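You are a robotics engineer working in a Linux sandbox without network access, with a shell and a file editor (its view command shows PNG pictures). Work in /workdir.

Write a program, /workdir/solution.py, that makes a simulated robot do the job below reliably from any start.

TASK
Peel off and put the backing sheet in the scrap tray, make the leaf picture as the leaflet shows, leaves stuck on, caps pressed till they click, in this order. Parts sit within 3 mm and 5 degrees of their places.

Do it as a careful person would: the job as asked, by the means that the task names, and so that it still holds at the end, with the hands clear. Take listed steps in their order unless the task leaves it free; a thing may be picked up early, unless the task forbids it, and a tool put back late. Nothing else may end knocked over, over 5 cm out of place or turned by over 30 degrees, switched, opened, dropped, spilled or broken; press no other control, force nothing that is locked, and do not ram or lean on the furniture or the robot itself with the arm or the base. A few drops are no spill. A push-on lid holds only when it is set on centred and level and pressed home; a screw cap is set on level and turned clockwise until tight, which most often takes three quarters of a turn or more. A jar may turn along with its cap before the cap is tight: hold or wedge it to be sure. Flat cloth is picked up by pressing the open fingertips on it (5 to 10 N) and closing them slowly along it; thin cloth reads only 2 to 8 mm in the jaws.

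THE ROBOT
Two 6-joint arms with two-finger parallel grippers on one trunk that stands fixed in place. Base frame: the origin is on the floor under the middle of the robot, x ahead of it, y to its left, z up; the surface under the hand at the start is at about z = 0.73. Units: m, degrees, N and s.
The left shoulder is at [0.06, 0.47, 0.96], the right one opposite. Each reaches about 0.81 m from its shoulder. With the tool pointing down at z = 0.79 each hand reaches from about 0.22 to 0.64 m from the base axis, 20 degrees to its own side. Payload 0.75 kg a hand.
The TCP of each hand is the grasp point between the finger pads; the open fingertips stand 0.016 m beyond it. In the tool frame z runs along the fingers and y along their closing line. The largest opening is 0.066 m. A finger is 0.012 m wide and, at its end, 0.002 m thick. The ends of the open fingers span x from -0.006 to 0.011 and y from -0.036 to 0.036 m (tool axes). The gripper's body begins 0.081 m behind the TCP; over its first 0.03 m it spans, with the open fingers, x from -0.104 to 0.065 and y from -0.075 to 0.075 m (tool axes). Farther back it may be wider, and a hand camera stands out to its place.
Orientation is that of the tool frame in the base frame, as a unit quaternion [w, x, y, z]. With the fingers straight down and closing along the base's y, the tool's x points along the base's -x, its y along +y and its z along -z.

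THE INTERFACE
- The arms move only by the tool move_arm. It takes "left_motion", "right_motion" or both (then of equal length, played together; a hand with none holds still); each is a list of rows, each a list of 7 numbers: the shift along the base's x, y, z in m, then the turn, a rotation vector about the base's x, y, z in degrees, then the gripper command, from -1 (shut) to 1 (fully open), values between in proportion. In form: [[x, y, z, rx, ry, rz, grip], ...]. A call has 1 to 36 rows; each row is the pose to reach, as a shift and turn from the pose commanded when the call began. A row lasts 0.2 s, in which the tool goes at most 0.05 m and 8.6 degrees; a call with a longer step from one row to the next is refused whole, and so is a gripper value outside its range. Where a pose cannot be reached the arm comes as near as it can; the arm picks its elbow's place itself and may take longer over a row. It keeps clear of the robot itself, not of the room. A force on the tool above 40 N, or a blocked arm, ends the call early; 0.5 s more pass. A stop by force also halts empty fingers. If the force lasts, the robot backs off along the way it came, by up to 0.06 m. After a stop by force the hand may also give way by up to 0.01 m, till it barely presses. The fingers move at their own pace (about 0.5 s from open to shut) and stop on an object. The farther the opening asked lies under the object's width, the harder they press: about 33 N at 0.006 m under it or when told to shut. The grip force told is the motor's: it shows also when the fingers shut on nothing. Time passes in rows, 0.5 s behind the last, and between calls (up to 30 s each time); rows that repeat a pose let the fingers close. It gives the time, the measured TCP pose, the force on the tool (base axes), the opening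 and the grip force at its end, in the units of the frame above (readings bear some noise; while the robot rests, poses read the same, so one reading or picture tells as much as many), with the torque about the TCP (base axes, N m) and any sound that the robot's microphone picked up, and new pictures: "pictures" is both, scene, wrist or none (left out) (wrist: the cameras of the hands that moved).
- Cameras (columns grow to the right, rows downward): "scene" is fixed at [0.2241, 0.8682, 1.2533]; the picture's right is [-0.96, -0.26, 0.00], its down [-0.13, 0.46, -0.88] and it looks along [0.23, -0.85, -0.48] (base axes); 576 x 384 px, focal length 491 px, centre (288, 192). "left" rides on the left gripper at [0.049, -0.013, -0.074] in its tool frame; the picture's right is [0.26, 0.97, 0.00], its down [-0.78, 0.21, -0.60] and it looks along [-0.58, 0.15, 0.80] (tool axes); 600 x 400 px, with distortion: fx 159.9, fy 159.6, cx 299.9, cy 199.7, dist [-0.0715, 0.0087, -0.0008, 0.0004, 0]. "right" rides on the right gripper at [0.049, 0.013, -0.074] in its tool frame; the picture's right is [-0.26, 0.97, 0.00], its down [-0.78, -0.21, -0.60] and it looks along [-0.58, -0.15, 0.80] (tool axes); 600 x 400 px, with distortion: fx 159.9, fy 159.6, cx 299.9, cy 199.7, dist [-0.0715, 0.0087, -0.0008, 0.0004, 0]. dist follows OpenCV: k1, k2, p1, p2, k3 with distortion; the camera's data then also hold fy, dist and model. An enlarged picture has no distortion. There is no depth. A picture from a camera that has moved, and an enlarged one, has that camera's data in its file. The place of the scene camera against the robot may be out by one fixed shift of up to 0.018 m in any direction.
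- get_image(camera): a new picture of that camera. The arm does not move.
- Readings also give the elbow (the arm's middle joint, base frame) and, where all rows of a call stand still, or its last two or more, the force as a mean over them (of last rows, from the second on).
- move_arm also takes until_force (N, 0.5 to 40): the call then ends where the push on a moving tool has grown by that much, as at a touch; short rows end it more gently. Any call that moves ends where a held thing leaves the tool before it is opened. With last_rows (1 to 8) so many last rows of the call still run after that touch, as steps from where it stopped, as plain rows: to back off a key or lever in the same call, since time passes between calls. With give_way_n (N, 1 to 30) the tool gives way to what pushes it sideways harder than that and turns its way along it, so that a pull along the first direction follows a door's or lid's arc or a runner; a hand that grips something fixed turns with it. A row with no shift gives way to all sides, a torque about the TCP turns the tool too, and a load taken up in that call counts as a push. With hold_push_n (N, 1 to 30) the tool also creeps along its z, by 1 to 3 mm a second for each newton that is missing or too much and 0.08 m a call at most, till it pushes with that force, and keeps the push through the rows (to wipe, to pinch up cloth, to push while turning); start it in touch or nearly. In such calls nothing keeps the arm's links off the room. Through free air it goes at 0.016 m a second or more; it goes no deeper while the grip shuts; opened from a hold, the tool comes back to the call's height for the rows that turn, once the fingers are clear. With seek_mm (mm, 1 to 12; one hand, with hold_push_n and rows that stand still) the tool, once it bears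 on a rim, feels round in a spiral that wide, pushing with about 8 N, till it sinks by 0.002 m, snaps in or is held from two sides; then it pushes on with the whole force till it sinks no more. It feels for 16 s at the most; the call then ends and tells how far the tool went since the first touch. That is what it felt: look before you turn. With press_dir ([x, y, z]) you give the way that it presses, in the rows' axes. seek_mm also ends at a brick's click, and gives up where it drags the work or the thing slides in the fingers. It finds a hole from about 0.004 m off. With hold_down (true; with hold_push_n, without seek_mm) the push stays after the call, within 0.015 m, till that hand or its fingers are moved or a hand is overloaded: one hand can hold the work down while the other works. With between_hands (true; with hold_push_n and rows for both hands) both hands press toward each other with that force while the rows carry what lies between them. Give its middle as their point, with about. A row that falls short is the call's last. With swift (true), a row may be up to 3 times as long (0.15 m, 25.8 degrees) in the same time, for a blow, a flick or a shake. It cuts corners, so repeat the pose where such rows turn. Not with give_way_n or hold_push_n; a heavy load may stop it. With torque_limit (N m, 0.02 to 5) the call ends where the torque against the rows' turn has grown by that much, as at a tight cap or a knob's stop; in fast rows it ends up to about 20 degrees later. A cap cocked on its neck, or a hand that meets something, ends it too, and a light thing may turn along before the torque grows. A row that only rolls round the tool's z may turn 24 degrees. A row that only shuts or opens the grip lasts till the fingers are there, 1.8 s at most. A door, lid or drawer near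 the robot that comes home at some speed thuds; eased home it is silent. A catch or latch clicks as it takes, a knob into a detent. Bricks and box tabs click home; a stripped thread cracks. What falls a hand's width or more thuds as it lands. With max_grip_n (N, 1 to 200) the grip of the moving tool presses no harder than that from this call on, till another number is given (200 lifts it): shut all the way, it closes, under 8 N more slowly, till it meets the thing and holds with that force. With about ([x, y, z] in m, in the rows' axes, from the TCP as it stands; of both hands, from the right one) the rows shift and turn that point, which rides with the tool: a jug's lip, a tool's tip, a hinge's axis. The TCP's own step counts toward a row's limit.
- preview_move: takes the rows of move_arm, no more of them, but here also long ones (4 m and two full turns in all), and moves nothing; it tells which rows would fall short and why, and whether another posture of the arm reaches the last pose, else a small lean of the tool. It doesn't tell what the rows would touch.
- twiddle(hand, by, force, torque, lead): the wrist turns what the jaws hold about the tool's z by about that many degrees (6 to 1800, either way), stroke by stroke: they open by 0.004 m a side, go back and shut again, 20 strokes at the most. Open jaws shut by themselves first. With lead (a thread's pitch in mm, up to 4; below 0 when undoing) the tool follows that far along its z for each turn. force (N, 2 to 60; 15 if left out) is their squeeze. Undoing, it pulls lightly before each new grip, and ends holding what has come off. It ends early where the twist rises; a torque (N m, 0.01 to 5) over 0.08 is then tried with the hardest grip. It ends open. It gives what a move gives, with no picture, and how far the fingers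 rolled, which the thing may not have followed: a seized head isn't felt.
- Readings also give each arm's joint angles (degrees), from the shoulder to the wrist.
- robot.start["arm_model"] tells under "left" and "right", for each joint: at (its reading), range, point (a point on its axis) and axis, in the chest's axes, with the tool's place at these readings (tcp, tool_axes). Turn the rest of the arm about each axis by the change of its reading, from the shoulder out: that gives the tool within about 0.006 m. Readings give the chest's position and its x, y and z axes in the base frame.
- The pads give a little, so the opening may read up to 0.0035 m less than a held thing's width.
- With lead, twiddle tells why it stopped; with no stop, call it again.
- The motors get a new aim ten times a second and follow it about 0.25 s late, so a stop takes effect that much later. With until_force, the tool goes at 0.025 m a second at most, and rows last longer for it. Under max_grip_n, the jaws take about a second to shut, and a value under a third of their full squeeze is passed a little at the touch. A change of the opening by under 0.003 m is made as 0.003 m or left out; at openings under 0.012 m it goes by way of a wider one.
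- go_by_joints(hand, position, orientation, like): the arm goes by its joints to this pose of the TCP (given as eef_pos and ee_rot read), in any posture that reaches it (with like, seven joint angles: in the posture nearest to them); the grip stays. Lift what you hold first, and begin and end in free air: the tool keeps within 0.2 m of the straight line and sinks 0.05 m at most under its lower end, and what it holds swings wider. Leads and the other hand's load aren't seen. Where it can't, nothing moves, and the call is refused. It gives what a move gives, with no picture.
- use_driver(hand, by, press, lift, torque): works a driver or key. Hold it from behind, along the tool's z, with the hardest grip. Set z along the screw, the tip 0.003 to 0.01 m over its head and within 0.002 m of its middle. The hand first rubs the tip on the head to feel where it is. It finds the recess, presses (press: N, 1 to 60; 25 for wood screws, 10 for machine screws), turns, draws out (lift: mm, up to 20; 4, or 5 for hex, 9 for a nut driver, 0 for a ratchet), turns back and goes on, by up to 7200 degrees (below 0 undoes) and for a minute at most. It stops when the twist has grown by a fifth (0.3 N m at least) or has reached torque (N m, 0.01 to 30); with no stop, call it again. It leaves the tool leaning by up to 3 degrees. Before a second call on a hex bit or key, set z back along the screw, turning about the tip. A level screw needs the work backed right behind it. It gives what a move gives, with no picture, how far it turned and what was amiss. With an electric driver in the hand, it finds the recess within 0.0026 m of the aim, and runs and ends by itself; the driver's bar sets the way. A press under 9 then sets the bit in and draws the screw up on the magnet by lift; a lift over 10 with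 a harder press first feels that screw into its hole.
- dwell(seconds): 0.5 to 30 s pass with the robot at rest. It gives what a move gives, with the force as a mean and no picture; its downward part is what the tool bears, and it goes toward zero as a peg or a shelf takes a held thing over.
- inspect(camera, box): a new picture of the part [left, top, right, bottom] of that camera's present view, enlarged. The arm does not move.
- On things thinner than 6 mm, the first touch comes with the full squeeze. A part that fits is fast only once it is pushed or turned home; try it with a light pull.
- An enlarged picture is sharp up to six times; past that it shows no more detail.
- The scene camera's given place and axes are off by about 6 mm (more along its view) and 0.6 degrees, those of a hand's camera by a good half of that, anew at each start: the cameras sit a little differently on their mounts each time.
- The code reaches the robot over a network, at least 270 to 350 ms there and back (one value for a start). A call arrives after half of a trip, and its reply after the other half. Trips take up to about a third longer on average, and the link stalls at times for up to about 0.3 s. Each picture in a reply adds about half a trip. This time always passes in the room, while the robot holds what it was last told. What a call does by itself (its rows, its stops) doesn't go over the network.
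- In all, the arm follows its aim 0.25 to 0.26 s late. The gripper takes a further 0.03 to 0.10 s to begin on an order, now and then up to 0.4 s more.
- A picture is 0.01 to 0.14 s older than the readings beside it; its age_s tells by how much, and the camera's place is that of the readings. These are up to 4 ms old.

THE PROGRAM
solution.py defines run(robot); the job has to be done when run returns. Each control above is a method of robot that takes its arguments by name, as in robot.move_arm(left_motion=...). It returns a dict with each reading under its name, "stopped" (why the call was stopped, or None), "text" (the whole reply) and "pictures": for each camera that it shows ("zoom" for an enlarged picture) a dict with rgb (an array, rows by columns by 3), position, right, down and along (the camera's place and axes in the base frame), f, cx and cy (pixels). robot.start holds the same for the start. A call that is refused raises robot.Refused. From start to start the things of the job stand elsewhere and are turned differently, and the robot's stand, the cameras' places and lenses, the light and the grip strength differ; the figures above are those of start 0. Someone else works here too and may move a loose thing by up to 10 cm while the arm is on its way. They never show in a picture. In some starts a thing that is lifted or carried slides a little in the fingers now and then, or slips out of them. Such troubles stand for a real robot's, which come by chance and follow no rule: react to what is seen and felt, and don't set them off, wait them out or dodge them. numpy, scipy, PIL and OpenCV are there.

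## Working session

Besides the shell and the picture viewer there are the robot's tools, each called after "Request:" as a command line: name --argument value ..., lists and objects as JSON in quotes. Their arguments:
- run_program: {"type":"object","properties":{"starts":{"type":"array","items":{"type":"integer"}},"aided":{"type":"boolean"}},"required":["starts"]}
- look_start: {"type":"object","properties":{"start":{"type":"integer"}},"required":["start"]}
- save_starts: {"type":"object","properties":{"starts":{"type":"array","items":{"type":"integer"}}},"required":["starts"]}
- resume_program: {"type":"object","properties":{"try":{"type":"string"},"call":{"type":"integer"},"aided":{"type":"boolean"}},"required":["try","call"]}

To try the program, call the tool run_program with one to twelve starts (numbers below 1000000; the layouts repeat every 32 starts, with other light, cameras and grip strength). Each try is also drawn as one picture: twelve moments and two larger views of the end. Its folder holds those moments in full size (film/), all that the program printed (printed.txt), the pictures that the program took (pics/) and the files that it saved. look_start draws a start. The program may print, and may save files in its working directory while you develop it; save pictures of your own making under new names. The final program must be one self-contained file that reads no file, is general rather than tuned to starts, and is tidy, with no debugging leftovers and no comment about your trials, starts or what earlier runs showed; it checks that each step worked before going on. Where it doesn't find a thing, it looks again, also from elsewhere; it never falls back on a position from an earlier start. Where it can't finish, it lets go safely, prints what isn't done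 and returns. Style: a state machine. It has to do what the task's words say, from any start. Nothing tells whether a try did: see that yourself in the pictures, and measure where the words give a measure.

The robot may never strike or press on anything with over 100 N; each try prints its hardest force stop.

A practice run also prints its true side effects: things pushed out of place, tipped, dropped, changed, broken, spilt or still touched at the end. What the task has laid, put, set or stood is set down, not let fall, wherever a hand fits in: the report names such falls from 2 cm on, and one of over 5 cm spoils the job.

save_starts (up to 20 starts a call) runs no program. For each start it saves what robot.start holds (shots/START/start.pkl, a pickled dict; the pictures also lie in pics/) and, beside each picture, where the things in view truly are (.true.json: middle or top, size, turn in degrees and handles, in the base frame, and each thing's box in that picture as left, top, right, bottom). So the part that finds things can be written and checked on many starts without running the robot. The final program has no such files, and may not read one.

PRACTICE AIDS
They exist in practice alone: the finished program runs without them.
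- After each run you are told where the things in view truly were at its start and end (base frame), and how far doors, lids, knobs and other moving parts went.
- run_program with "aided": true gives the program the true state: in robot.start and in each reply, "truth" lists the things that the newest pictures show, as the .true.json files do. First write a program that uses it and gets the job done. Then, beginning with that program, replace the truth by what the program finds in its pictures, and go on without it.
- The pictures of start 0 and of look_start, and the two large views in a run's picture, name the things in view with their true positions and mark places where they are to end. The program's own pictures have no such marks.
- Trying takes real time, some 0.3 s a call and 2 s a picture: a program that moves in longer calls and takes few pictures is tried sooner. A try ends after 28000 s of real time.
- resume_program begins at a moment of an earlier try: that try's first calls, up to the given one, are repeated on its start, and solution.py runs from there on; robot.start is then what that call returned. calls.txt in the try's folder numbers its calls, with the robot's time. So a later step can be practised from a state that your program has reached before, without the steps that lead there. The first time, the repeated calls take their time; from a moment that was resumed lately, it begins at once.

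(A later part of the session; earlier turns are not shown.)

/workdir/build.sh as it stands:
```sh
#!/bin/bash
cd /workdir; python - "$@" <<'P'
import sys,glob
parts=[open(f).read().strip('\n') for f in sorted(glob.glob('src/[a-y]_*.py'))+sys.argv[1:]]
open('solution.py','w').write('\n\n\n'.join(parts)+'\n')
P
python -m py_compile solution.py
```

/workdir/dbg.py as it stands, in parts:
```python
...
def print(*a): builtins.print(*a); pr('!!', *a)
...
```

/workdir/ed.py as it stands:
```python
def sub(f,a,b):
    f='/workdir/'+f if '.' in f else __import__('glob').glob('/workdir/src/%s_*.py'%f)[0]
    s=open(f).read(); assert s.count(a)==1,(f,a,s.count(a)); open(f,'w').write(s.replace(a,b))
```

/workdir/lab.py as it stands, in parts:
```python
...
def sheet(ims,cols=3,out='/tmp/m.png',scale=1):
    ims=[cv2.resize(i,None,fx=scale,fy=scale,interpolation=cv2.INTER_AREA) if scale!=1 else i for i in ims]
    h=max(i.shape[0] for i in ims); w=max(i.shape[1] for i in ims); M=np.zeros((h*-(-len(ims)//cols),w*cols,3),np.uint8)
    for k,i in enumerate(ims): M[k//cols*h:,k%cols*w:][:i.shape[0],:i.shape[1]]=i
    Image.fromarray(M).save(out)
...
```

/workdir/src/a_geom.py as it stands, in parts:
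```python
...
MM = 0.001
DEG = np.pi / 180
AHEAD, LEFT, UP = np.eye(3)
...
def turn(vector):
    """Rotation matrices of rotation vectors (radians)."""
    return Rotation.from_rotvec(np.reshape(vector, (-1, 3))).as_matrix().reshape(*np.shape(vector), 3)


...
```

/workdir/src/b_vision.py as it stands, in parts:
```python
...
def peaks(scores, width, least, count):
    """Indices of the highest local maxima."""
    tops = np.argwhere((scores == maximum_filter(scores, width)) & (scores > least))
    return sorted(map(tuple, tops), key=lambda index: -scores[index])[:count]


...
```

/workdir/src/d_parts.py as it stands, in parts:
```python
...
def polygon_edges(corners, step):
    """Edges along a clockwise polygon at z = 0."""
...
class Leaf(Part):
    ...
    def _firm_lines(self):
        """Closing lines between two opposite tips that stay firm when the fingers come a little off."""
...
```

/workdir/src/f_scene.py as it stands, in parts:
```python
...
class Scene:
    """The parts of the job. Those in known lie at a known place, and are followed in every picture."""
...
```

View /tmp/m.png

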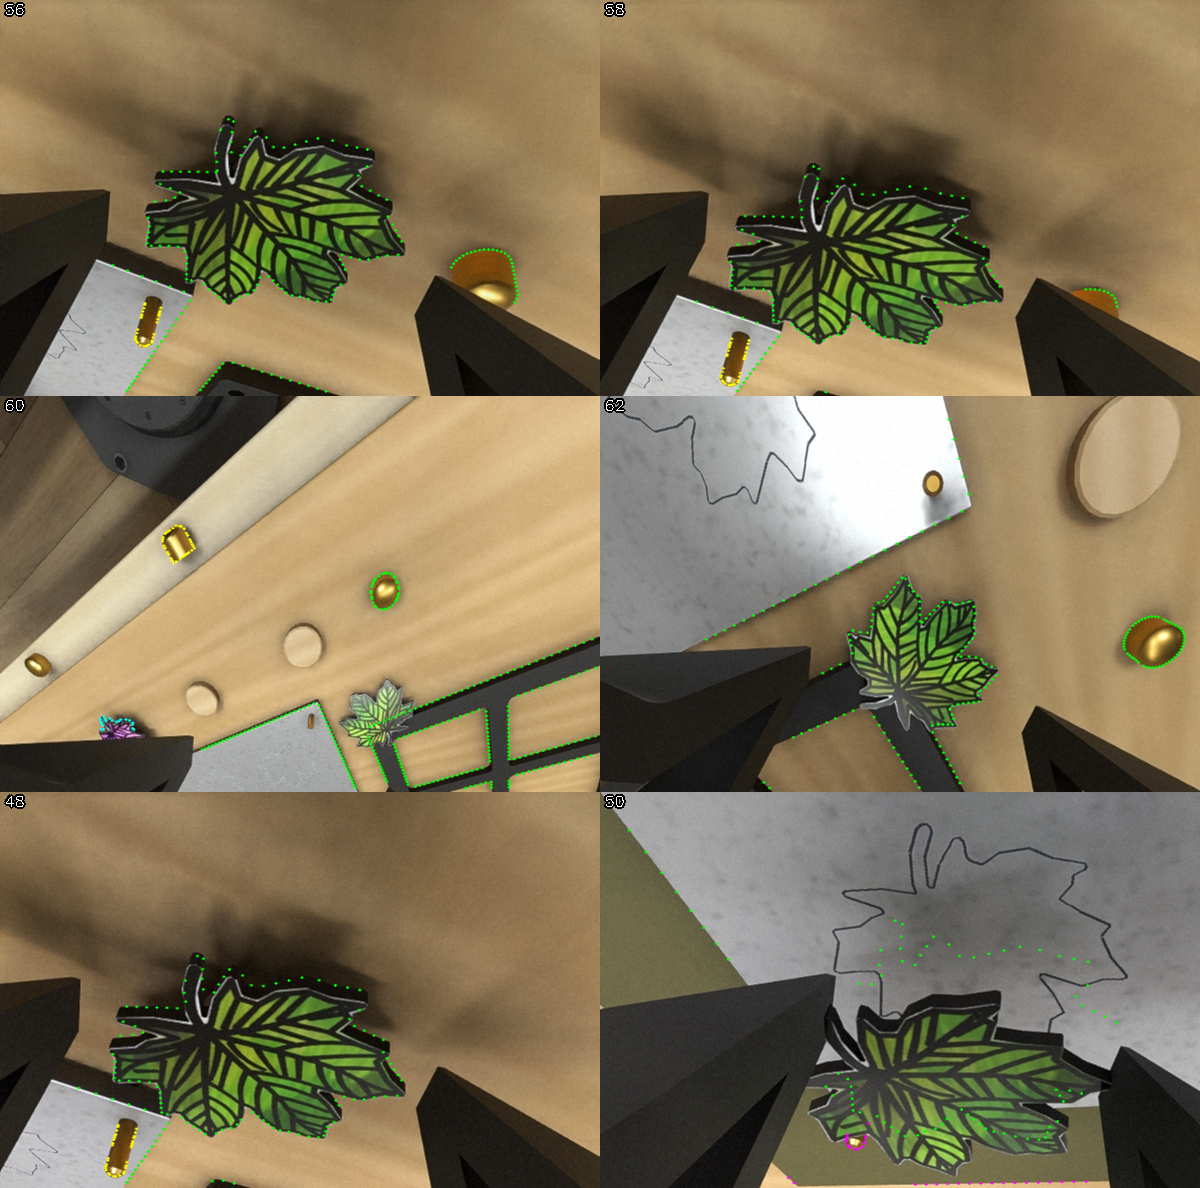

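```bash
cd /workdir; cat > c19.py <<'E'
from lab import *
S=Scene(); ims=[]
for leaf in S.leaves:
    P,H,C=leaf._firm_lines(); im=np.full((700,700,3),255,np.uint8); k=9500
    px=lambda p:(int(350+p[0]*k),int(350-p[1]*k))
    cv2.polylines(im,[np.array([px(p) for p in leaf.polygon])],True,(0,0,0),2)
    e=polygon_edges(leaf.polygon,0.0002); print(leaf.name)
    for j,(p,h,c) in enumerate(zip(P,H,C)):
        ax=turn(UP*h); q=(e.points-p)@ax; on=np.abs(q[:,0])<.0047; lo,hi=q[on,1].argmin(),q[on,1].argmax(); a,b=q[on][lo],q[on][hi]
        col=tuple(int(x) for x in cv2.cvtColor(np.uint8([[[j*17%180,255,200]]]),cv2.COLOR_HSV2RGB)[0,0])
        for t in (a,b): cv2.line(im,px(p+ax@[-.0047,t[1],0]),px(p+ax@[.0047,t[1],0]),col,2)
        cv2.line(im,px(p+ax@[0,a[1],0]),px(p+ax@[0,b[1],0]),col,1); cv2.putText(im,'%d'%round(h/DEG),px(p+ax@[0,b[1]+.002,0]),0,.5,col,2)
        print('   h%4.0f cost %.2f width %.1f touch x %.1f %.1f  off %.1f'%(h/DEG,c,(b[1]-a[1])*1e3,a[0]*1e3,b[0]*1e3,(p@ax)[0]*1e3))
    cv2.putText(im,leaf.name,(5,20),0,.7,(0,0,0),2); ims.append(im)
sheet(ims,2)
E
python c19.py; cat src/g_plan.py | sed -n 1,100p
```

```text
red leaf
   h 178 cost 0.04 width 50.0 touch x -1.8 -0.7  off -2.0
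   h 164 cost 0.06 width 50.0 touch x 0.4 -0.0  off 2.0
   h 136 cost 0.08 width 57.4 touch x -0.3 0.4  off 2.5
   h 122 cost 0.08 width 58.5 touch x -0.2 -0.7  off -3.0
   h  52 cost 0.09 width 49.5 touch x -0.3 0.1  off 4.5
   h  70 cost 0.09 width 55.4 touch x -0.9 0.0  off -3.5
   h  22 cost 0.10 width 45.7 touch x -0.2 0.3  off -7.5
   h 148 cost 0.11 width 53.9 touch x -0.0 -0.7  off -4.0
   h  90 cost 0.11 width 47.7 touch x 0.2 -0.2  off -9.5
   h 108 cost 0.12 width 46.1 touch x 0.1 -0.7  off -9.5
   h 136 cost 0.14 width 52.0 touch x -1.1 -0.2  off -9.5
   h  98 cost 0.14 width 56.3 touch x 0.6 1.3  off 9.0
green leaf
   h  70 cost 0.07 width 55.9 touch x 0.0 0.2  off 2.5
   h  16 cost 0.07 width 57.7 touch x 0.1 0.4  off 2.0
   h  44 cost 0.08 width 52.8 touch x -0.1 0.3  off 2.5
   h 126 cost 0.08 width 52.9 touch x 0.1 -0.3  off 5.0
   h 150 cost 0.08 width 51.6 touch x -0.0 0.5  off -5.0
   h 178 cost 0.10 width 53.8 touch x -1.6 0.8  off 8.0
   h   0 cost 0.10 width 47.1 touch x 2.1 -0.3  off 8.0
   h  58 cost 0.10 width 55.6 touch x -0.2 0.7  off -4.0
   h 160 cost 0.11 width 49.3 touch x -0.2 -0.0  off -9.0
   h  56 cost 0.12 width 50.2 touch x 1.0 0.1  off 8.0
   h  30 cost 0.12 width 52.6 touch x -0.1 0.2  off 9.0
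   h  84 cost 0.12 width 43.6 touch x 0.1 0.1  off 9.5
orange leaf
   h 110 cost 0.07 width 55.9 touch x -0.0 -0.2  off -2.5
   h 164 cost 0.07 width 57.7 touch x -0.1 -0.4  off -2.0
   h 136 cost 0.08 width 52.8 touch x 0.1 -0.3  off -2.5
   h  54 cost 0.08 width 52.9 touch x -0.1 0.3  off -5.0
   h 178 cost 0.08 width 55.7 touch x -2.0 1.0  off 3.5
   h  30 cost 0.08 width 51.6 touch x 0.0 -0.5  off 5.0
   h 178 cost 0.09 width 47.2 touch x -0.1 0.6  off -9.0
   h 122 cost 0.10 width 55.6 touch x 0.2 -0.7  off 4.0
   h  20 cost 0.11 width 49.3 touch x 0.2 0.0  off 9.0
   h 124 cost 0.12 width 50.2 touch x -1.0 -0.1  off -8.0
   h 150 cost 0.12 width 52.6 touch x 0.1 -0.2  off -9.0
   h  96 cost 0.12 width 43.6 touch x -0.1 -0.1  off -9.5
purple leaf
   h  16 cost 0.06 width 50.0 touch x -0.4 0.0  off -2.0
   h   0 cost 0.07 width 49.9 touch x 1.7 -1.2  off 3.0
   h  44 cost 0.08 width 57.4 touch x 0.3 -0.4  off -2.5
   h  58 cost 0.08 width 58.5 touch x 0.2 0.7  off 3.0
   h 128 cost 0.09 width 49.5 touch x 0.3 -0.1  off -4.5
   h 110 cost 0.09 width 55.4 touch x 0.9 -0.0  off 3.5
   h 158 cost 0.10 width 45.7 touch x 0.2 -0.3  off 7.5
   h  32 cost 0.11 width 53.9 touch x 0.0 0.7  off 4.0
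   h  90 cost 0.11 width 47.7 touch x -0.2 0.2  off 9.5
   h  72 cost 0.12 width 46.1 touch x -0.1 0.7  off 9.5
   h  44 cost 0.14 width 52.0 touch x 1.1 0.2  off 9.5
   h  82 cost 0.14 width 56.3 touch x -0.6 -1.3  off -9.0
# ---------------------------------------------------------------- choosing hands and holds

DETOUR = 0.25
IMPOSSIBLE = 10.0
HEADINGS = np.arange(-120, 121, 10) * DEG

# A hand takes a part from start to goal; tool is its pose in the frame of the part.
Way = namedtuple("Way", "hand tool start goal cost")
Slide = namedtuple("Slide", "legs panel cost")


def price(effort):
    return effort + 5 * np.maximum(effort - 0.85, 0) + IMPOSSIBLE * (effort > 1.4)


class Planner:
    """Weighs the ways to move a part. An effort of 1 is about the most that an arm can do."""

    def __init__(self, scene, hands):
        self.scene, self.hands = scene, hands

    def efforts(self, part, poses, crowded=True):
        """The effort of each hand and hold (the last two axes) with the part at these poses."""
        tools = poses[..., None] @ part.holds
        crowding = self.scene.crowding(tools, part) if crowded else 0
        return np.stack([np.hypot(hand.strain(tools), crowding) for hand in self.hands], -2)

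    def easiest(self, part, poses, crowded=True):
        return self.efforts(part, part.alike(poses), crowded).min(-3)

    @staticmethod
    def cost(part, first, second):
        return part.hold_costs + price(np.maximum(first, second)) + 0.2 * np.minimum(first, second)

    def laying(self, part, panels):
        """The least cost of bringing the part from where it lies to its place, for each pose of the panel."""
        at_places = self.easiest(part, panels @ part.place, False)
        return self.cost(part, self.easiest(part, part.pose), at_places).min((-2, -1))

    def way(self, part, goal, dragged=False):
        """The best way to the goal or, unless the part is dragged, to a pose that looks like it."""
        starts, goals = part.alike(part.pose), part.alike(goal)
        swings = np.abs(wrap(starts.yaw[:, None] - goals.yaw))
        swings = np.where(np.eye(len(swings), dtype=bool) | (not dragged), swings * part.half, 2 * IMPOSSIBLE)
        costs = self.cost(part, self.efforts(part, starts)[:, None], self.efforts(part, goals, not dragged))
        costs += swings[..., None, None]
        start, end, hand, hold = best = lowest(costs)
        return Way(self.hands[hand], part.holds[hold], starts[start], goals[end], costs[best])

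    def free_spots(self, part):
        """Points on the board with room for the part and the fingers."""
        scene, room = self.scene, part.half + 0.018
        points = scene.mat.pose(lattice(np.arange(-0.21, 0.08, 0.024), np.arange(-0.33, 0.331, 0.033),
                                        BOARD_Z - MAT_Z)).reshape(-1, 3)
        return points[(scene.floor(points, room, part) < BOARD_Z + 0.0005) & (scene.board.distance(points) < -room + 0.002)]

    def relay(self, part, goal):
        """The best pose at which to put the part down and take it anew on its way, and the cost of both legs."""
        yaws = np.arange(0, part.symmetry - 1e-6, 20 * DEG)
        stops = Pose.flat(self.free_spots(part)[:, None] + UP * part.thick, yaws).listed()
        if not len(stops.p):
            return None, 2 * IMPOSSIBLE
        at_stops = self.easiest(part, stops, False)
        legs = [self.cost(part, self.easiest(part, end), at_stops).min((-2, -1)) for end in (part.pose, goal)]
        costs = 0.4 * legs[0] + legs[1] + 0.1 * length(stops.p - part.pose.p)
        return stops[costs.argmin()], costs.min() + DETOUR

    def righting(self, cap):
        """The way that turns a fallen cap most nearly upright, to a spot where the hand can lean either way."""
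        axis, grip = cap.pose.R[:, 2], Pose(UP * 0.003 - FINGER_TIP)
        headings = np.r_[HEADINGS, wrap(bearing(axis) + np.array([0, np.pi]))]
        skews = np.abs(along(headings + np.pi / 2) @ axis)
        picks = Pose(cap.pose.p, tool_axes(headings[:, None], TILTS)) @ grip
        spots = self.free_spots(cap)[:, None, None] + UP * 0.009
        puts = Pose(spots, tool_axes(HEADINGS[::2, None], TILTS)) @ grip
        leans = np.abs(wrap(np.arctan2(along(headings) @ axis, axis[2])[:, None, None] + TILTS[:, None] - TILTS))
        turns = 0.4 * leans + np.where(leans < 100 * DEG, np.clip(leans / DEG - 20, 0, 16) / 16, 1 + leans / 4)
        options = []
        for hand in self.hands:
            at_puts = np.hypot(hand.strain(puts), self.scene.crowding(puts, cap)).max(-1)
            put = lowest(at_puts + 0.5 * length(spots[:, 0] - cap.pose.p))
            at_picks = np.hypot(hand.strain(picks), self.scene.crowding(picks, cap))
            effort = price(np.maximum(at_picks, at_puts[put])) + price(3 * skews)[:, None]
            heading, first, last = best = lowest(effort[..., None] + turns)
            tool = cap.pose.inverse() @ picks[heading, first]
            goal = puts[put][last] @ cap.gripped(tool.inverse())
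            goal = goal.raised(cap.half * np.sin(goal.lean) + cap.thick * abs(np.cos(goal.lean)) - 0.009)
            options.append((effort[heading, first] + turns[best], Way(hand, tool, cap.pose, goal, effort[heading, first])))
        return min(options, key=lambda option: option[0])[1]

    def drag(self, handle, starts, goal):
        """The least cost of sliding the panel, held by the handle, from each of the starts to the goal."""
        first, second = (self.efforts(handle, handle.alike(panel @ handle.local), False) for panel in (starts, goal))
        return self.cost(handle, first, second).min((-3, -2, -1))

    def slides(self):
        """Where the panel can be slid; the first choice is to leave it."""
        scene = self.scene
        slides = [Slide([], scene.panel.pose, 0.0)]
        for legs in self._by_frame() if scene.frame.base else self._by_pins():
```

View /tmp/m.png

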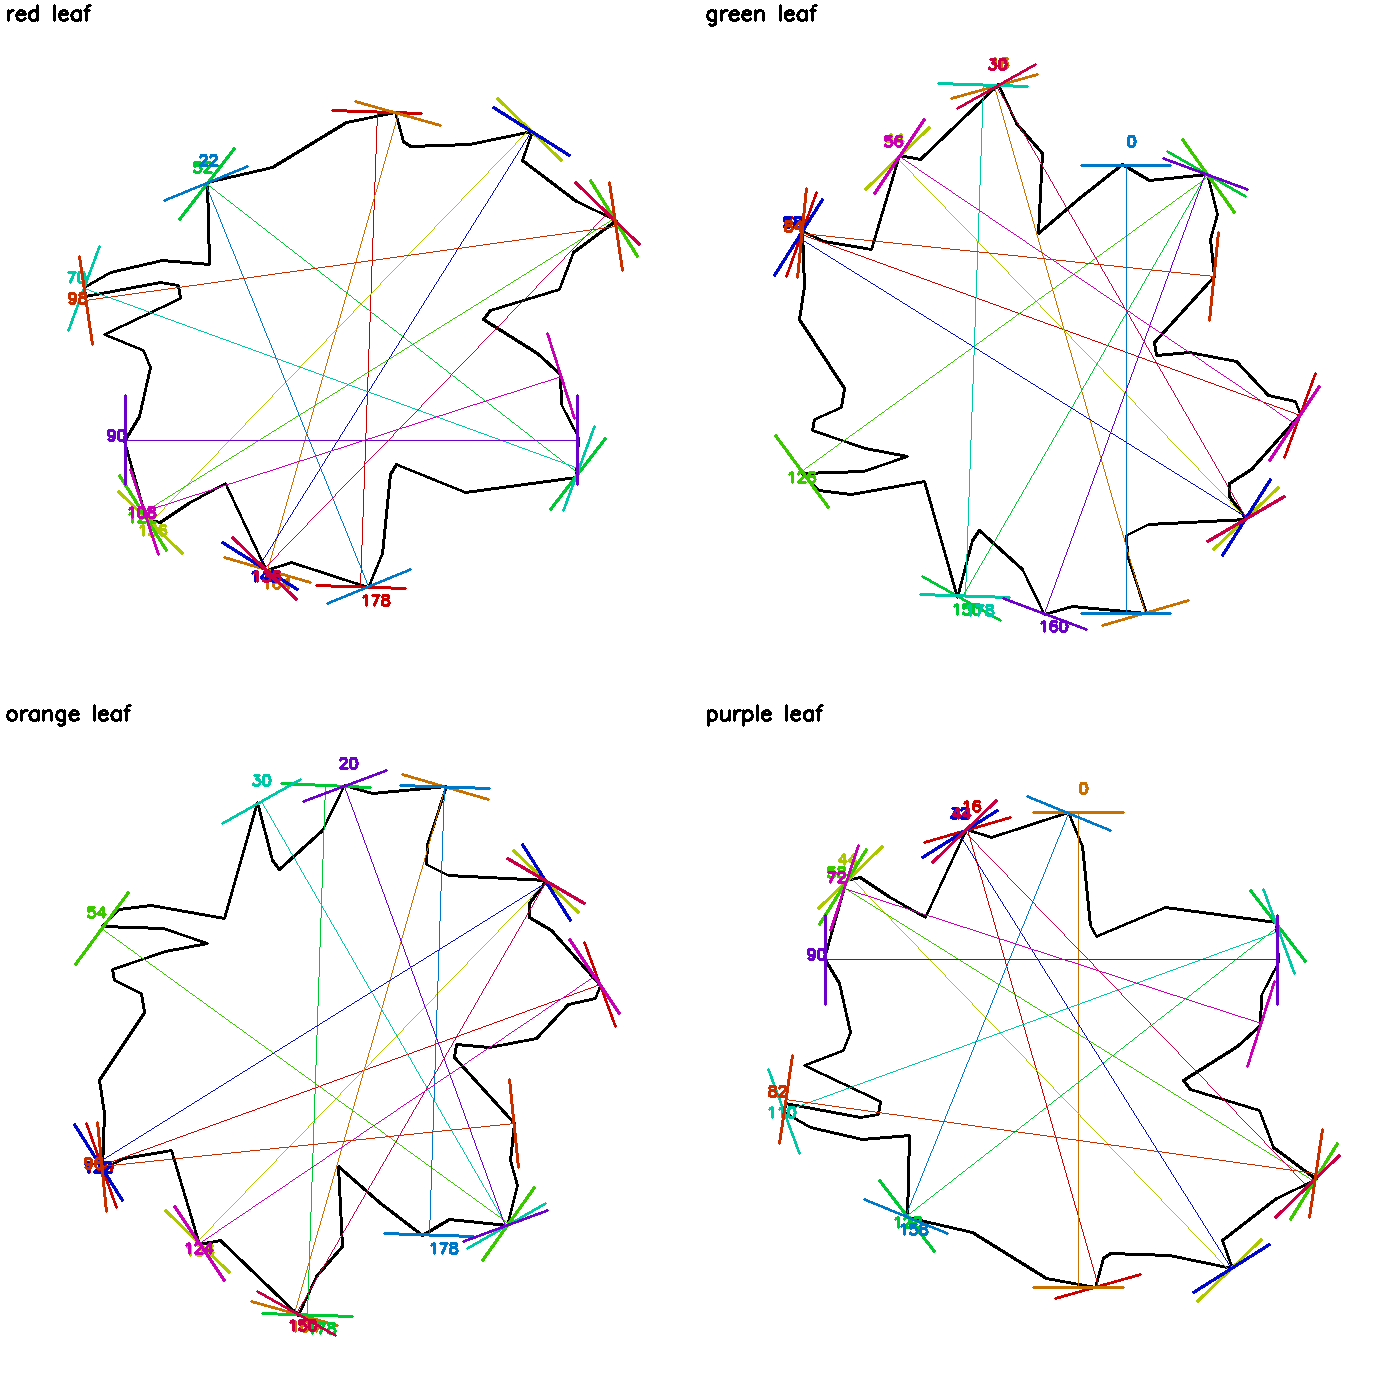

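```bash
cd /workdir; cat t2.py | head -50; sed -n 100,160p src/g_plan.py
```

```text
from lab import *
import sys
class Fake:
    class Refused(Exception): pass
    def __init__(s,n): s.start=pickle.load(open(f'shots/{n}/start.pkl','rb'))
def d(way): t=way.start@way.tool; return '%s%.0f/%.2f'%(way.hand.side[0],tilt_of(t)/DEG,way.cost)
for n in map(int,sys.argv[1:]):
    th={}
    for c in ['scene','left','right']:
        for t in json.load(open(f'shots/{n}/pics/000_{c}.true.json'))['things']:
            if 'centre' in t: th[(t['name'],tuple(t['centre']))]=t
    T=lambda k:[t for (m,c),t in th.items() if k in m]
    b=T('work board')[0]['centre']; P=Pose((b[0]+.06,b[1],MAT_Z)); t0=time.time()
    J=Job(Fake(n)); S=J.scene; L=J.planner; z=spread_of()
    S.note(S.mat,P,z); [p.put(P@p.place,z) for p in (S.board,S.stands)]; S.note(S.panel,P.raised(.006),z)
    for pin in S.pins: S.note(pin,S.panel.pose@pin.place,z,S.panel)
    S.note(S.sheet,S.panel.pose,z,S.panel)
    S.note(S.tray,Pose((*T('tray')[0]['centre'][:2],.759)),z); S.note(S.frame,Pose((*T('frame')[0]['centre'][:2],.747)),z)
    for leaf,y,yaw in zip(S.leaves,(.045,.135,-.135,-.045),(-12,15,8,-20)): S.note(leaf,Pose.flat(P((-.17,y,.013)),yaw*DEG),z)
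    for cap,t in zip(S.caps,T('cap')): S.note(cap,Pose(t['centre'],turn(-LEFT*t['tilt']*DEG)),z)
    out=[]
    def slide(s):
        if s.legs: S.panel.pose=s.panel; out.append('S'*len(s.legs)+'L%s'%((s.panel.p-P.p)[:2]*1e3).round().astype(int))
    slide(L.best_slide([lambda p:J._tab_costs(p).min(-1),*J._layings()])); c=J._tab_costs(S.sheet.pose); out.append('peel%.0f/%.2f'%(S.sheet.leans[c.argmin()]/DEG,c.min()))
    c=J._tab_costs(S.tray.pose.raised(-.016)); out.append('%.0f'%(S.sheet.leans[c.argmin()]/DEG)); S.note(S.sheet,S.tray.pose.raised(-.016),z)
    def fetch(part,goal):
        w=L.way(part,goal)
        if w.cost>DETOUR+.2 and part.half<.05:
            stop,c=L.relay(part,goal)
            if c<w.cost: out.append('R:'+d(L.way(part,stop))); part.pose=stop; w=L.way(part,goal)
        out.append(d(w)); S.note(part,goal,z,S.panel)
    for leaf in S.leaves:
        slide(L.best_slide(J._layings())); fetch(leaf,S.panel.pose@leaf.place)
    out.append('|'); slide(L.best_slide(J._layings())); fetch(S.frame,S.panel.pose@S.frame.place); out.append('|'); pins=list(S.pins)
    for cap in S.caps:
        for k in range(3):
            if cap.pose.lean>.2:
                w=L.righting(cap); out.append('UP:%s>%.0f'%(d(w),w.goal.lean/DEG)); cap.pose=Pose(w.goal.p,np.eye(3) if w.goal.lean<.6 else turn(UP*bearing(w.goal.R[:,2]))@turn(LEFT*np.pi/2)); cap.pose=cap.pose.raised(.7455-cap.pose.p[2])
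    while pins:
        cap,pin,s=L.next_cap(S.loose(S.caps),pins); slide(s); pins.remove(pin); fetch(cap,pin.pose@pin.seat)
    slide(L.best_slide([lambda p:L.drag(S.frame,p,P.raised(.006))])); out.append('back '+d(L.way(S.frame,P.raised(.014),True)))
    print(n,P.p[:2],' '.join(out),'%.0fs'%(time.time()-t0),flush=True)
        for legs in self._by_frame() if scene.frame.base else self._by_pins():
            stops = [scene.panel.pose] + [goal for _, goal in legs]
            if legs and all(map(self.clear_for_panel, stops, stops[1:])):
                costs = [DETOUR + 0.2 * self.drag(handle, start, goal) + 0.5 * length(goal.p - start.p)
                         for start, (handle, goal) in zip(stops, legs)]
                slides.append(Slide(legs, stops[-1], sum(costs)))
        return slides, Pose([slide.panel.p for slide in slides], [slide.panel.R for slide in slides])

    def _by_frame(self):
        scene = self.scene
        for shift in lattice(np.arange(-0.06, 0.001, 0.02), np.arange(-0.16, 0.161, 0.04), scene.panel.thick).reshape(-1, 3):
            goal = scene.mat.pose @ Pose(shift)
            yield [(scene.frame, goal)] * int(length(goal.p - scene.panel.pose.p) > 0.015)

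    def _by_pins(self):
        """A pin takes the panel along its own diagonal without turning it. Pushes come before pulls."""
        scene = self.scene
        here = CORNERS[:2] @ scene.mat.pose.inverse()(scene.panel.pose.p) / 2
        for there in product((0, 0.02, 0.03, 0.04, 0.05), repeat=2):
            legs, pose = [], scene.panel.pose
            for amount, index in sorted(zip(there - here, (0, 1))):
                if abs(amount) > 0.009:
                    pose = pose @ Pose(CORNERS[index] * amount)
                    legs.append((scene.pins[index], pose))
            yield legs

    def clear_for_panel(self, start, goal):
        panel = self.scene.panel
        rim = square_edges(panel.half, 0).points
        swept = np.linspace(start(rim), goal(rim), 16)[4:]
        return self.scene.floor(swept, 0.005, panel).max() < MAT_Z + 0.001

    def best_slide(self, steps):
        """The slide that pays best. Each of the steps ahead gives its costs for an array of the panel's poses."""
        slides, panels = self.slides()
        legs = (np.abs((panels.p[:, None] - panels.p) @ self.scene.mat.pose.R @ CORNERS[:2].T) > 0.018).sum(-1)
        ahead = np.zeros(len(slides))
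        for costs_with in reversed(steps):
            ahead = costs_with(panels) ** 2 + (ahead + 1.3 * DETOUR * legs).min(1)
        return slides[np.argmin(ahead + [slide.cost for slide in slides])]

    def next_cap(self, caps, pins):
        """Shares the caps out among the pins. Returns the next cap, its pin, and the slide that comes first."""
        slides, panels = self.slides()
        at_caps = np.array([self.easiest(cap, cap.pose) for cap in caps])
        at_pins = np.array([self.easiest(caps[0], panels @ pin.local @ pin.seat, False) for pin in pins])
        direct = self.cost(Cap, at_caps[:, None, None], at_pins).min((-2, -1))
        relayed = self.cost(Cap, 0.1, at_pins).min((-2, -1)) + DETOUR + 0.1
        pairs = np.minimum(direct, relayed) + [slide.cost for slide in slides]
        each = np.arange(len(caps))
        order = min(permutations(range(len(pins)), len(caps)), key=lambda order: pairs[each, order].min(1).sum())
        costs = pairs[each, order]
        if (costs.argmin(1) == 0).any():
            slide, cap = 0, np.where(costs.argmin(1) == 0, costs[:, 0], np.inf).argmin()
        else:
            slide = np.minimum(costs, costs.min(1, keepdims=True) + DETOUR).sum(0).argmin()
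            cap = (costs[:, slide] - costs.min(1)).argmin()
        return caps[cap], pins[order[cap]], slides[slide]
```

```bash
cd /workdir; export OMP_NUM_THREADS=1 OPENBLAS_NUM_THREADS=1; python t2.py 0 1 2 3 4 5 6 7 8 9 10 11 | cut -d'|' -f1 > /tmp/a.txt & sleep 3; python - <<'E'
from ed import sub
sub('d','''        """Closing lines between two opposite tips that stay firm when the fingers come a little off."""
        edges = polygon_edges(self.polygon, 0.0002)
        headings, offsets, band = np.arange(0, 180, 2) * DEG, np.arange(-18, 18.1, 0.5) * MM, 0.0047''','''        """Closing lines between two opposite tips that stay firm when the fingers come a little off.

        They pass near its middle, or the finger that touches first would turn it."""
        edges = polygon_edges(self.polygon, 0.0002)
        headings, offsets, band = np.arange(-10, 190, 2) * DEG, np.arange(-18, 18.1, 0.5) * MM, 0.0047''')
sub('d','''        rows, columns = np.transpose(peaks(-costs, (7, 15), -0.42, 12))
''','''        rows, columns = np.transpose([(row, column) for row, column in peaks(-costs, (7, 15), -0.42, 30)
                                      if 0 < headings[row] + DEG < np.pi and abs(offsets[column]) < 0.006])
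''')
E
python c19.py; python t2.py 0 1 2 3 4 5 6 7 8 9 10 11 | cut -d'|' -f1 > /tmp/b.txt; wait; paste -d'\n' /tmp/a.txt /tmp/b.txt
```

```text
red leaf
   h 164 cost 0.06 width 50.0 touch x 0.4 -0.0  off 2.0
   h 176 cost 0.07 width 50.0 touch x 0.1 -0.5  off -3.0
   h 136 cost 0.08 width 57.4 touch x -0.3 0.4  off 2.5
   h 122 cost 0.08 width 58.5 touch x -0.2 -0.7  off -3.0
   h  52 cost 0.09 width 49.5 touch x -0.3 0.1  off 4.5
   h  70 cost 0.09 width 55.4 touch x -0.9 0.0  off -3.5
   h 148 cost 0.11 width 53.9 touch x -0.0 -0.7  off -4.0
   h  20 cost 0.35 width 41.8 touch x 4.7 2.4  off 5.5
green leaf
   h  70 cost 0.07 width 55.9 touch x 0.0 0.2  off 2.5
   h  16 cost 0.07 width 57.7 touch x 0.1 0.4  off 2.0
   h  44 cost 0.08 width 52.8 touch x -0.1 0.3  off 2.5
   h 126 cost 0.08 width 52.9 touch x 0.1 -0.3  off 5.0
   h 150 cost 0.08 width 51.6 touch x -0.0 0.5  off -5.0
   h  58 cost 0.10 width 55.6 touch x -0.2 0.7  off -4.0
   h 172 cost 0.14 width 47.9 touch x -0.9 0.6  off -4.0
   h  30 cost 0.16 width 54.6 touch x -0.1 1.6  off -5.0
   h   4 cost 0.23 width 55.8 touch x 1.1 -0.0  off -3.5
orange leaf
   h 110 cost 0.07 width 55.9 touch x -0.0 -0.2  off -2.5
   h 164 cost 0.07 width 57.7 touch x -0.1 -0.4  off -2.0
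   h 136 cost 0.08 width 52.8 touch x 0.1 -0.3  off -2.5
   h  54 cost 0.08 width 52.9 touch x -0.1 0.3  off -5.0
   h  30 cost 0.08 width 51.6 touch x 0.0 -0.5  off 5.0
   h 122 cost 0.10 width 55.6 touch x 0.2 -0.7  off 4.0
   h   8 cost 0.14 width 47.9 touch x 0.9 -0.6  off 4.0
   h 150 cost 0.16 width 54.6 touch x 0.1 -1.6  off 5.0
   h 176 cost 0.23 width 55.8 touch x -1.1 0.0  off 3.5
purple leaf
   h  16 cost 0.06 width 50.0 touch x -0.4 0.0  off -2.0
   h   4 cost 0.07 width 50.0 touch x -0.1 0.5  off 3.0
   h  44 cost 0.08 width 57.4 touch x 0.3 -0.4  off -2.5
   h  58 cost 0.08 width 58.5 touch x 0.2 0.7  off 3.0
   h 128 cost 0.09 width 49.5 touch x 0.3 -0.1  off -4.5
   h 110 cost 0.09 width 55.4 touch x 0.9 -0.0  off 3.5
   h  32 cost 0.11 width 53.9 touch x 0.0 0.7  off 4.0
   h 160 cost 0.35 width 41.8 touch x -4.7 -2.4  off -5.5
0 [0.56 0.07] peel35/0.90 -10 SL[-40  40] l18/0.18 l24/0.45 l24/0.29 l12/0.11 
0 [0.56 0.07] peel35/0.90 -10 SL[-40  40] l18/0.16 l30/0.59 l24/0.29 l12/0.12 
1 [0.51 0.02] SL[-40  40] peel12/0.46 -10 l12/0.14 l24/0.43 l30/0.47 l12/0.14 
1 [0.51 0.02] SL[-40  40] peel12/0.46 -10 l12/0.12 l36/0.57 l30/0.47 l12/0.16 
2 [0.56 0.07] peel35/0.90 -10 SL[-40  40] l18/0.18 l24/0.45 l24/0.29 l12/0.11 
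2 [0.56 0.07] peel35/0.90 -10 SL[-40  40] l18/0.16 l30/0.59 l24/0.29 l12/0.12 
3 [0.56 0.12] SL[-40 -40] peel28/0.74 -5 SSL[-40  40] l12/0.14 l18/0.22 l18/0.13 l0/0.06 
3 [0.56 0.12] SL[-40 -40] peel28/0.74 -5 SSL[-40  40] l12/0.12 l24/0.26 l18/0.13 l6/0.08 
4 [0.51 0.07] peel22/0.63 -10 SL[-40  40] l6/0.10 l18/0.22 l18/0.18 l0/0.05 
4 [0.51 0.07] peel22/0.63 -10 SL[-40  40] l6/0.08 l24/0.25 l18/0.18 l0/0.05 
5 [0.51 0.02] SL[-40  40] peel12/0.46 -10 l12/0.14 l24/0.43 l30/0.47 l12/0.14 
5 [0.51 0.02] SL[-40  40] peel12/0.46 -10 l12/0.12 l36/0.57 l30/0.47 l12/0.16 
6 [0.51 0.02] SL[-40  40] peel12/0.46 -10 l12/0.14 l24/0.43 l30/0.47 l12/0.14 
6 [0.51 0.02] SL[-40  40] peel12/0.46 -10 l12/0.12 l36/0.57 l30/0.47 l12/0.16 
7 [0.51 0.02] SL[-40  40] peel12/0.46 -10 l12/0.14 l24/0.43 l30/0.47 l12/0.14 
7 [0.51 0.02] SL[-40  40] peel12/0.46 -10 l12/0.12 l36/0.57 l30/0.47 l12/0.16 
8 [ 0.56 -0.03] SL[-40 -40] peel-5/0.16 -10 r36/0.58 r36/0.60 r24/0.23 SSL[-40  40] r18/0.20 
8 [ 0.56 -0.03] SL[-40 -40] peel-5/0.16 -10 r36/0.89 r36/0.60 r24/0.23 r6/0.08 
9 [ 0.56 -0.03] SL[-40 -40] peel-5/0.16 -10 r36/0.58 r36/0.60 r24/0.23 SSL[-40  40] r18/0.20 
9 [ 0.56 -0.03] SL[-40 -40] peel-5/0.16 -10 r36/0.89 r36/0.60 r24/0.23 r6/0.08 
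10 [0.61 0.07] SL[-40 -40] peel28/0.71 0 SSL[-40  40] l30/0.42 l30/0.90 R:l36/0.49 l12/0.18 l24/0.20 
10 [0.61 0.07] SL[-40 -40] peel28/0.71 0 SSL[-40  40] l30/0.40 l42/1.02 R:l36/0.49 l12/0.18 l24/0.21 
11 [0.46 0.12] SL[-40 -40] peel10/0.42 -10 l0/0.07 l12/0.36 l0/0.03 l0/0.04 
11 [0.46 0.12] SL[-40 -40] peel10/0.42 -10 l0/0.05 l12/0.36 l0/0.03 l0/0.05 
```

```bash
cd /workdir; export OMP_NUM_THREADS=1 OPENBLAS_NUM_THREADS=1; python - <<'E'
from ed import sub
sub('d','''        They pass near its middle, or the finger that touches first would turn it."""''','''        Those that pass far from its middle cost more, since the finger that touches first turns it."""''')
sub('d','''        rows, columns = np.transpose([(row, column) for row, column in peaks(-costs, (7, 15), -0.42, 30)
                                      if 0 < headings[row] + DEG < np.pi and abs(offsets[column]) < 0.006])
''','''        rows, columns = np.transpose([(row, column) for row, column in peaks(-costs, (7, 15), -0.145, 20)
                                      if 0 < headings[row] + DEG < np.pi])
        costs += 0.25 * (np.abs(offsets) > 0.006)
''')
E
python c19.py | head -28; python t2.py 0 1 2 3 8 9 10 11 | cut -d'|' -f1 > /tmp/b.txt & python t2.py 12 13 14 15 16 17 18 19 | cut -d'|' -f1 > /tmp/c.txt; wait; cat /tmp/b.txt /tmp/c.txt
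```

```text
red leaf
   h 164 cost 0.06 width 50.0 touch x 0.4 -0.0  off 2.0
   h 176 cost 0.07 width 50.0 touch x 0.1 -0.5  off -3.0
   h 136 cost 0.08 width 57.4 touch x -0.3 0.4  off 2.5
   h 122 cost 0.08 width 58.5 touch x -0.2 -0.7  off -3.0
   h  52 cost 0.09 width 49.5 touch x -0.3 0.1  off 4.5
   h  70 cost 0.09 width 55.4 touch x -0.9 0.0  off -3.5
   h  22 cost 0.35 width 45.7 touch x -0.2 0.3  off -7.5
   h 148 cost 0.11 width 53.9 touch x -0.0 -0.7  off -4.0
   h  90 cost 0.36 width 47.7 touch x 0.2 -0.2  off -9.5
   h 108 cost 0.37 width 46.1 touch x 0.1 -0.7  off -9.5
   h 136 cost 0.39 width 52.0 touch x -1.1 -0.2  off -9.5
   h  98 cost 0.39 width 56.3 touch x 0.6 1.3  off 9.0
green leaf
   h  70 cost 0.07 width 55.9 touch x 0.0 0.2  off 2.5
   h  16 cost 0.07 width 57.7 touch x 0.1 0.4  off 2.0
   h  44 cost 0.08 width 52.8 touch x -0.1 0.3  off 2.5
   h 126 cost 0.08 width 52.9 touch x 0.1 -0.3  off 5.0
   h 150 cost 0.08 width 51.6 touch x -0.0 0.5  off -5.0
   h  58 cost 0.10 width 55.6 touch x -0.2 0.7  off -4.0
   h 160 cost 0.36 width 49.3 touch x -0.2 -0.0  off -9.0
   h  56 cost 0.37 width 50.2 touch x 1.0 0.1  off 8.0
   h  30 cost 0.37 width 52.6 touch x -0.1 0.2  off 9.0
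   h  84 cost 0.37 width 43.6 touch x 0.1 0.1  off 9.5
   h   2 cost 0.38 width 47.2 touch x 0.1 -0.6  off 9.0
   h  96 cost 0.38 width 52.7 touch x 0.1 -0.8  off -9.5
   h 110 cost 0.39 width 45.6 touch x 0.6 0.9  off 11.0
   h 172 cost 0.14 width 47.9 touch x -0.9 0.6  off -4.0
0 [0.56 0.07] peel35/0.90 -10 SL[-40  40] l18/0.16 l30/0.59 l24/0.29 l12/0.12 
1 [0.51 0.02] SL[-40  40] peel12/0.46 -10 l12/0.12 l36/0.57 l30/0.47 l12/0.16 
2 [0.56 0.07] peel35/0.90 -10 SL[-40  40] l18/0.16 l30/0.59 l24/0.29 l12/0.12 
3 [0.56 0.12] SL[-40 -40] peel28/0.74 -5 SSL[-40  40] l12/0.12 l24/0.26 l18/0.13 l6/0.08 
8 [ 0.56 -0.03] SL[-40 -40] peel-5/0.16 -10 r36/0.81 r36/0.60 r24/0.23 r6/0.08 
9 [ 0.56 -0.03] SL[-40 -40] peel-5/0.16 -10 r36/0.81 r36/0.60 r24/0.23 r6/0.08 
10 [0.61 0.07] SL[-40 -40] peel28/0.71 0 SSL[-40  40] l30/0.40 l42/1.02 R:l36/0.49 l12/0.18 l24/0.21 
11 [0.46 0.12] SL[-40 -40] peel10/0.42 -10 l0/0.05 l12/0.36 l0/0.03 l0/0.05 
12 [0.46 0.07] peel12/0.46 -10 SL[-40  40] l0/0.05 l6/0.11 l12/0.19 l0/0.05 
13 [ 0.56 -0.03] SL[-40 -40] peel-5/0.16 -10 r36/0.81 r36/0.60 r24/0.23 r6/0.08 
14 [0.51 0.07] peel22/0.63 -10 SL[-40  40] l6/0.08 l24/0.25 l18/0.18 l0/0.05 
15 [0.61 0.12] SL[-40 -40] peel38/1.06 7 SSL[-40  40] l24/0.23 l30/0.70 l24/0.22 l12/0.13 
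16 [0.51 0.02] SL[-40  40] peel12/0.46 -10 l12/0.12 l36/0.57 l30/0.47 l12/0.16 
17 [ 0.51 -0.03] SL[-40  40] peel0/0.28 -10 l24/0.25 r30/0.34 r30/0.65 r12/0.12 
18 [0.51 0.02] SL[-40  40] peel12/0.46 -10 l12/0.12 l36/0.57 l30/0.47 l12/0.16 
19 [0.51 0.02] SL[-40  40] peel12/0.46 -10 l12/0.12 l36/0.57 l30/0.47 l12/0.16 
```

```bash
cd /workdir; ./build.sh dbg.py
```

```text
(no output)
```

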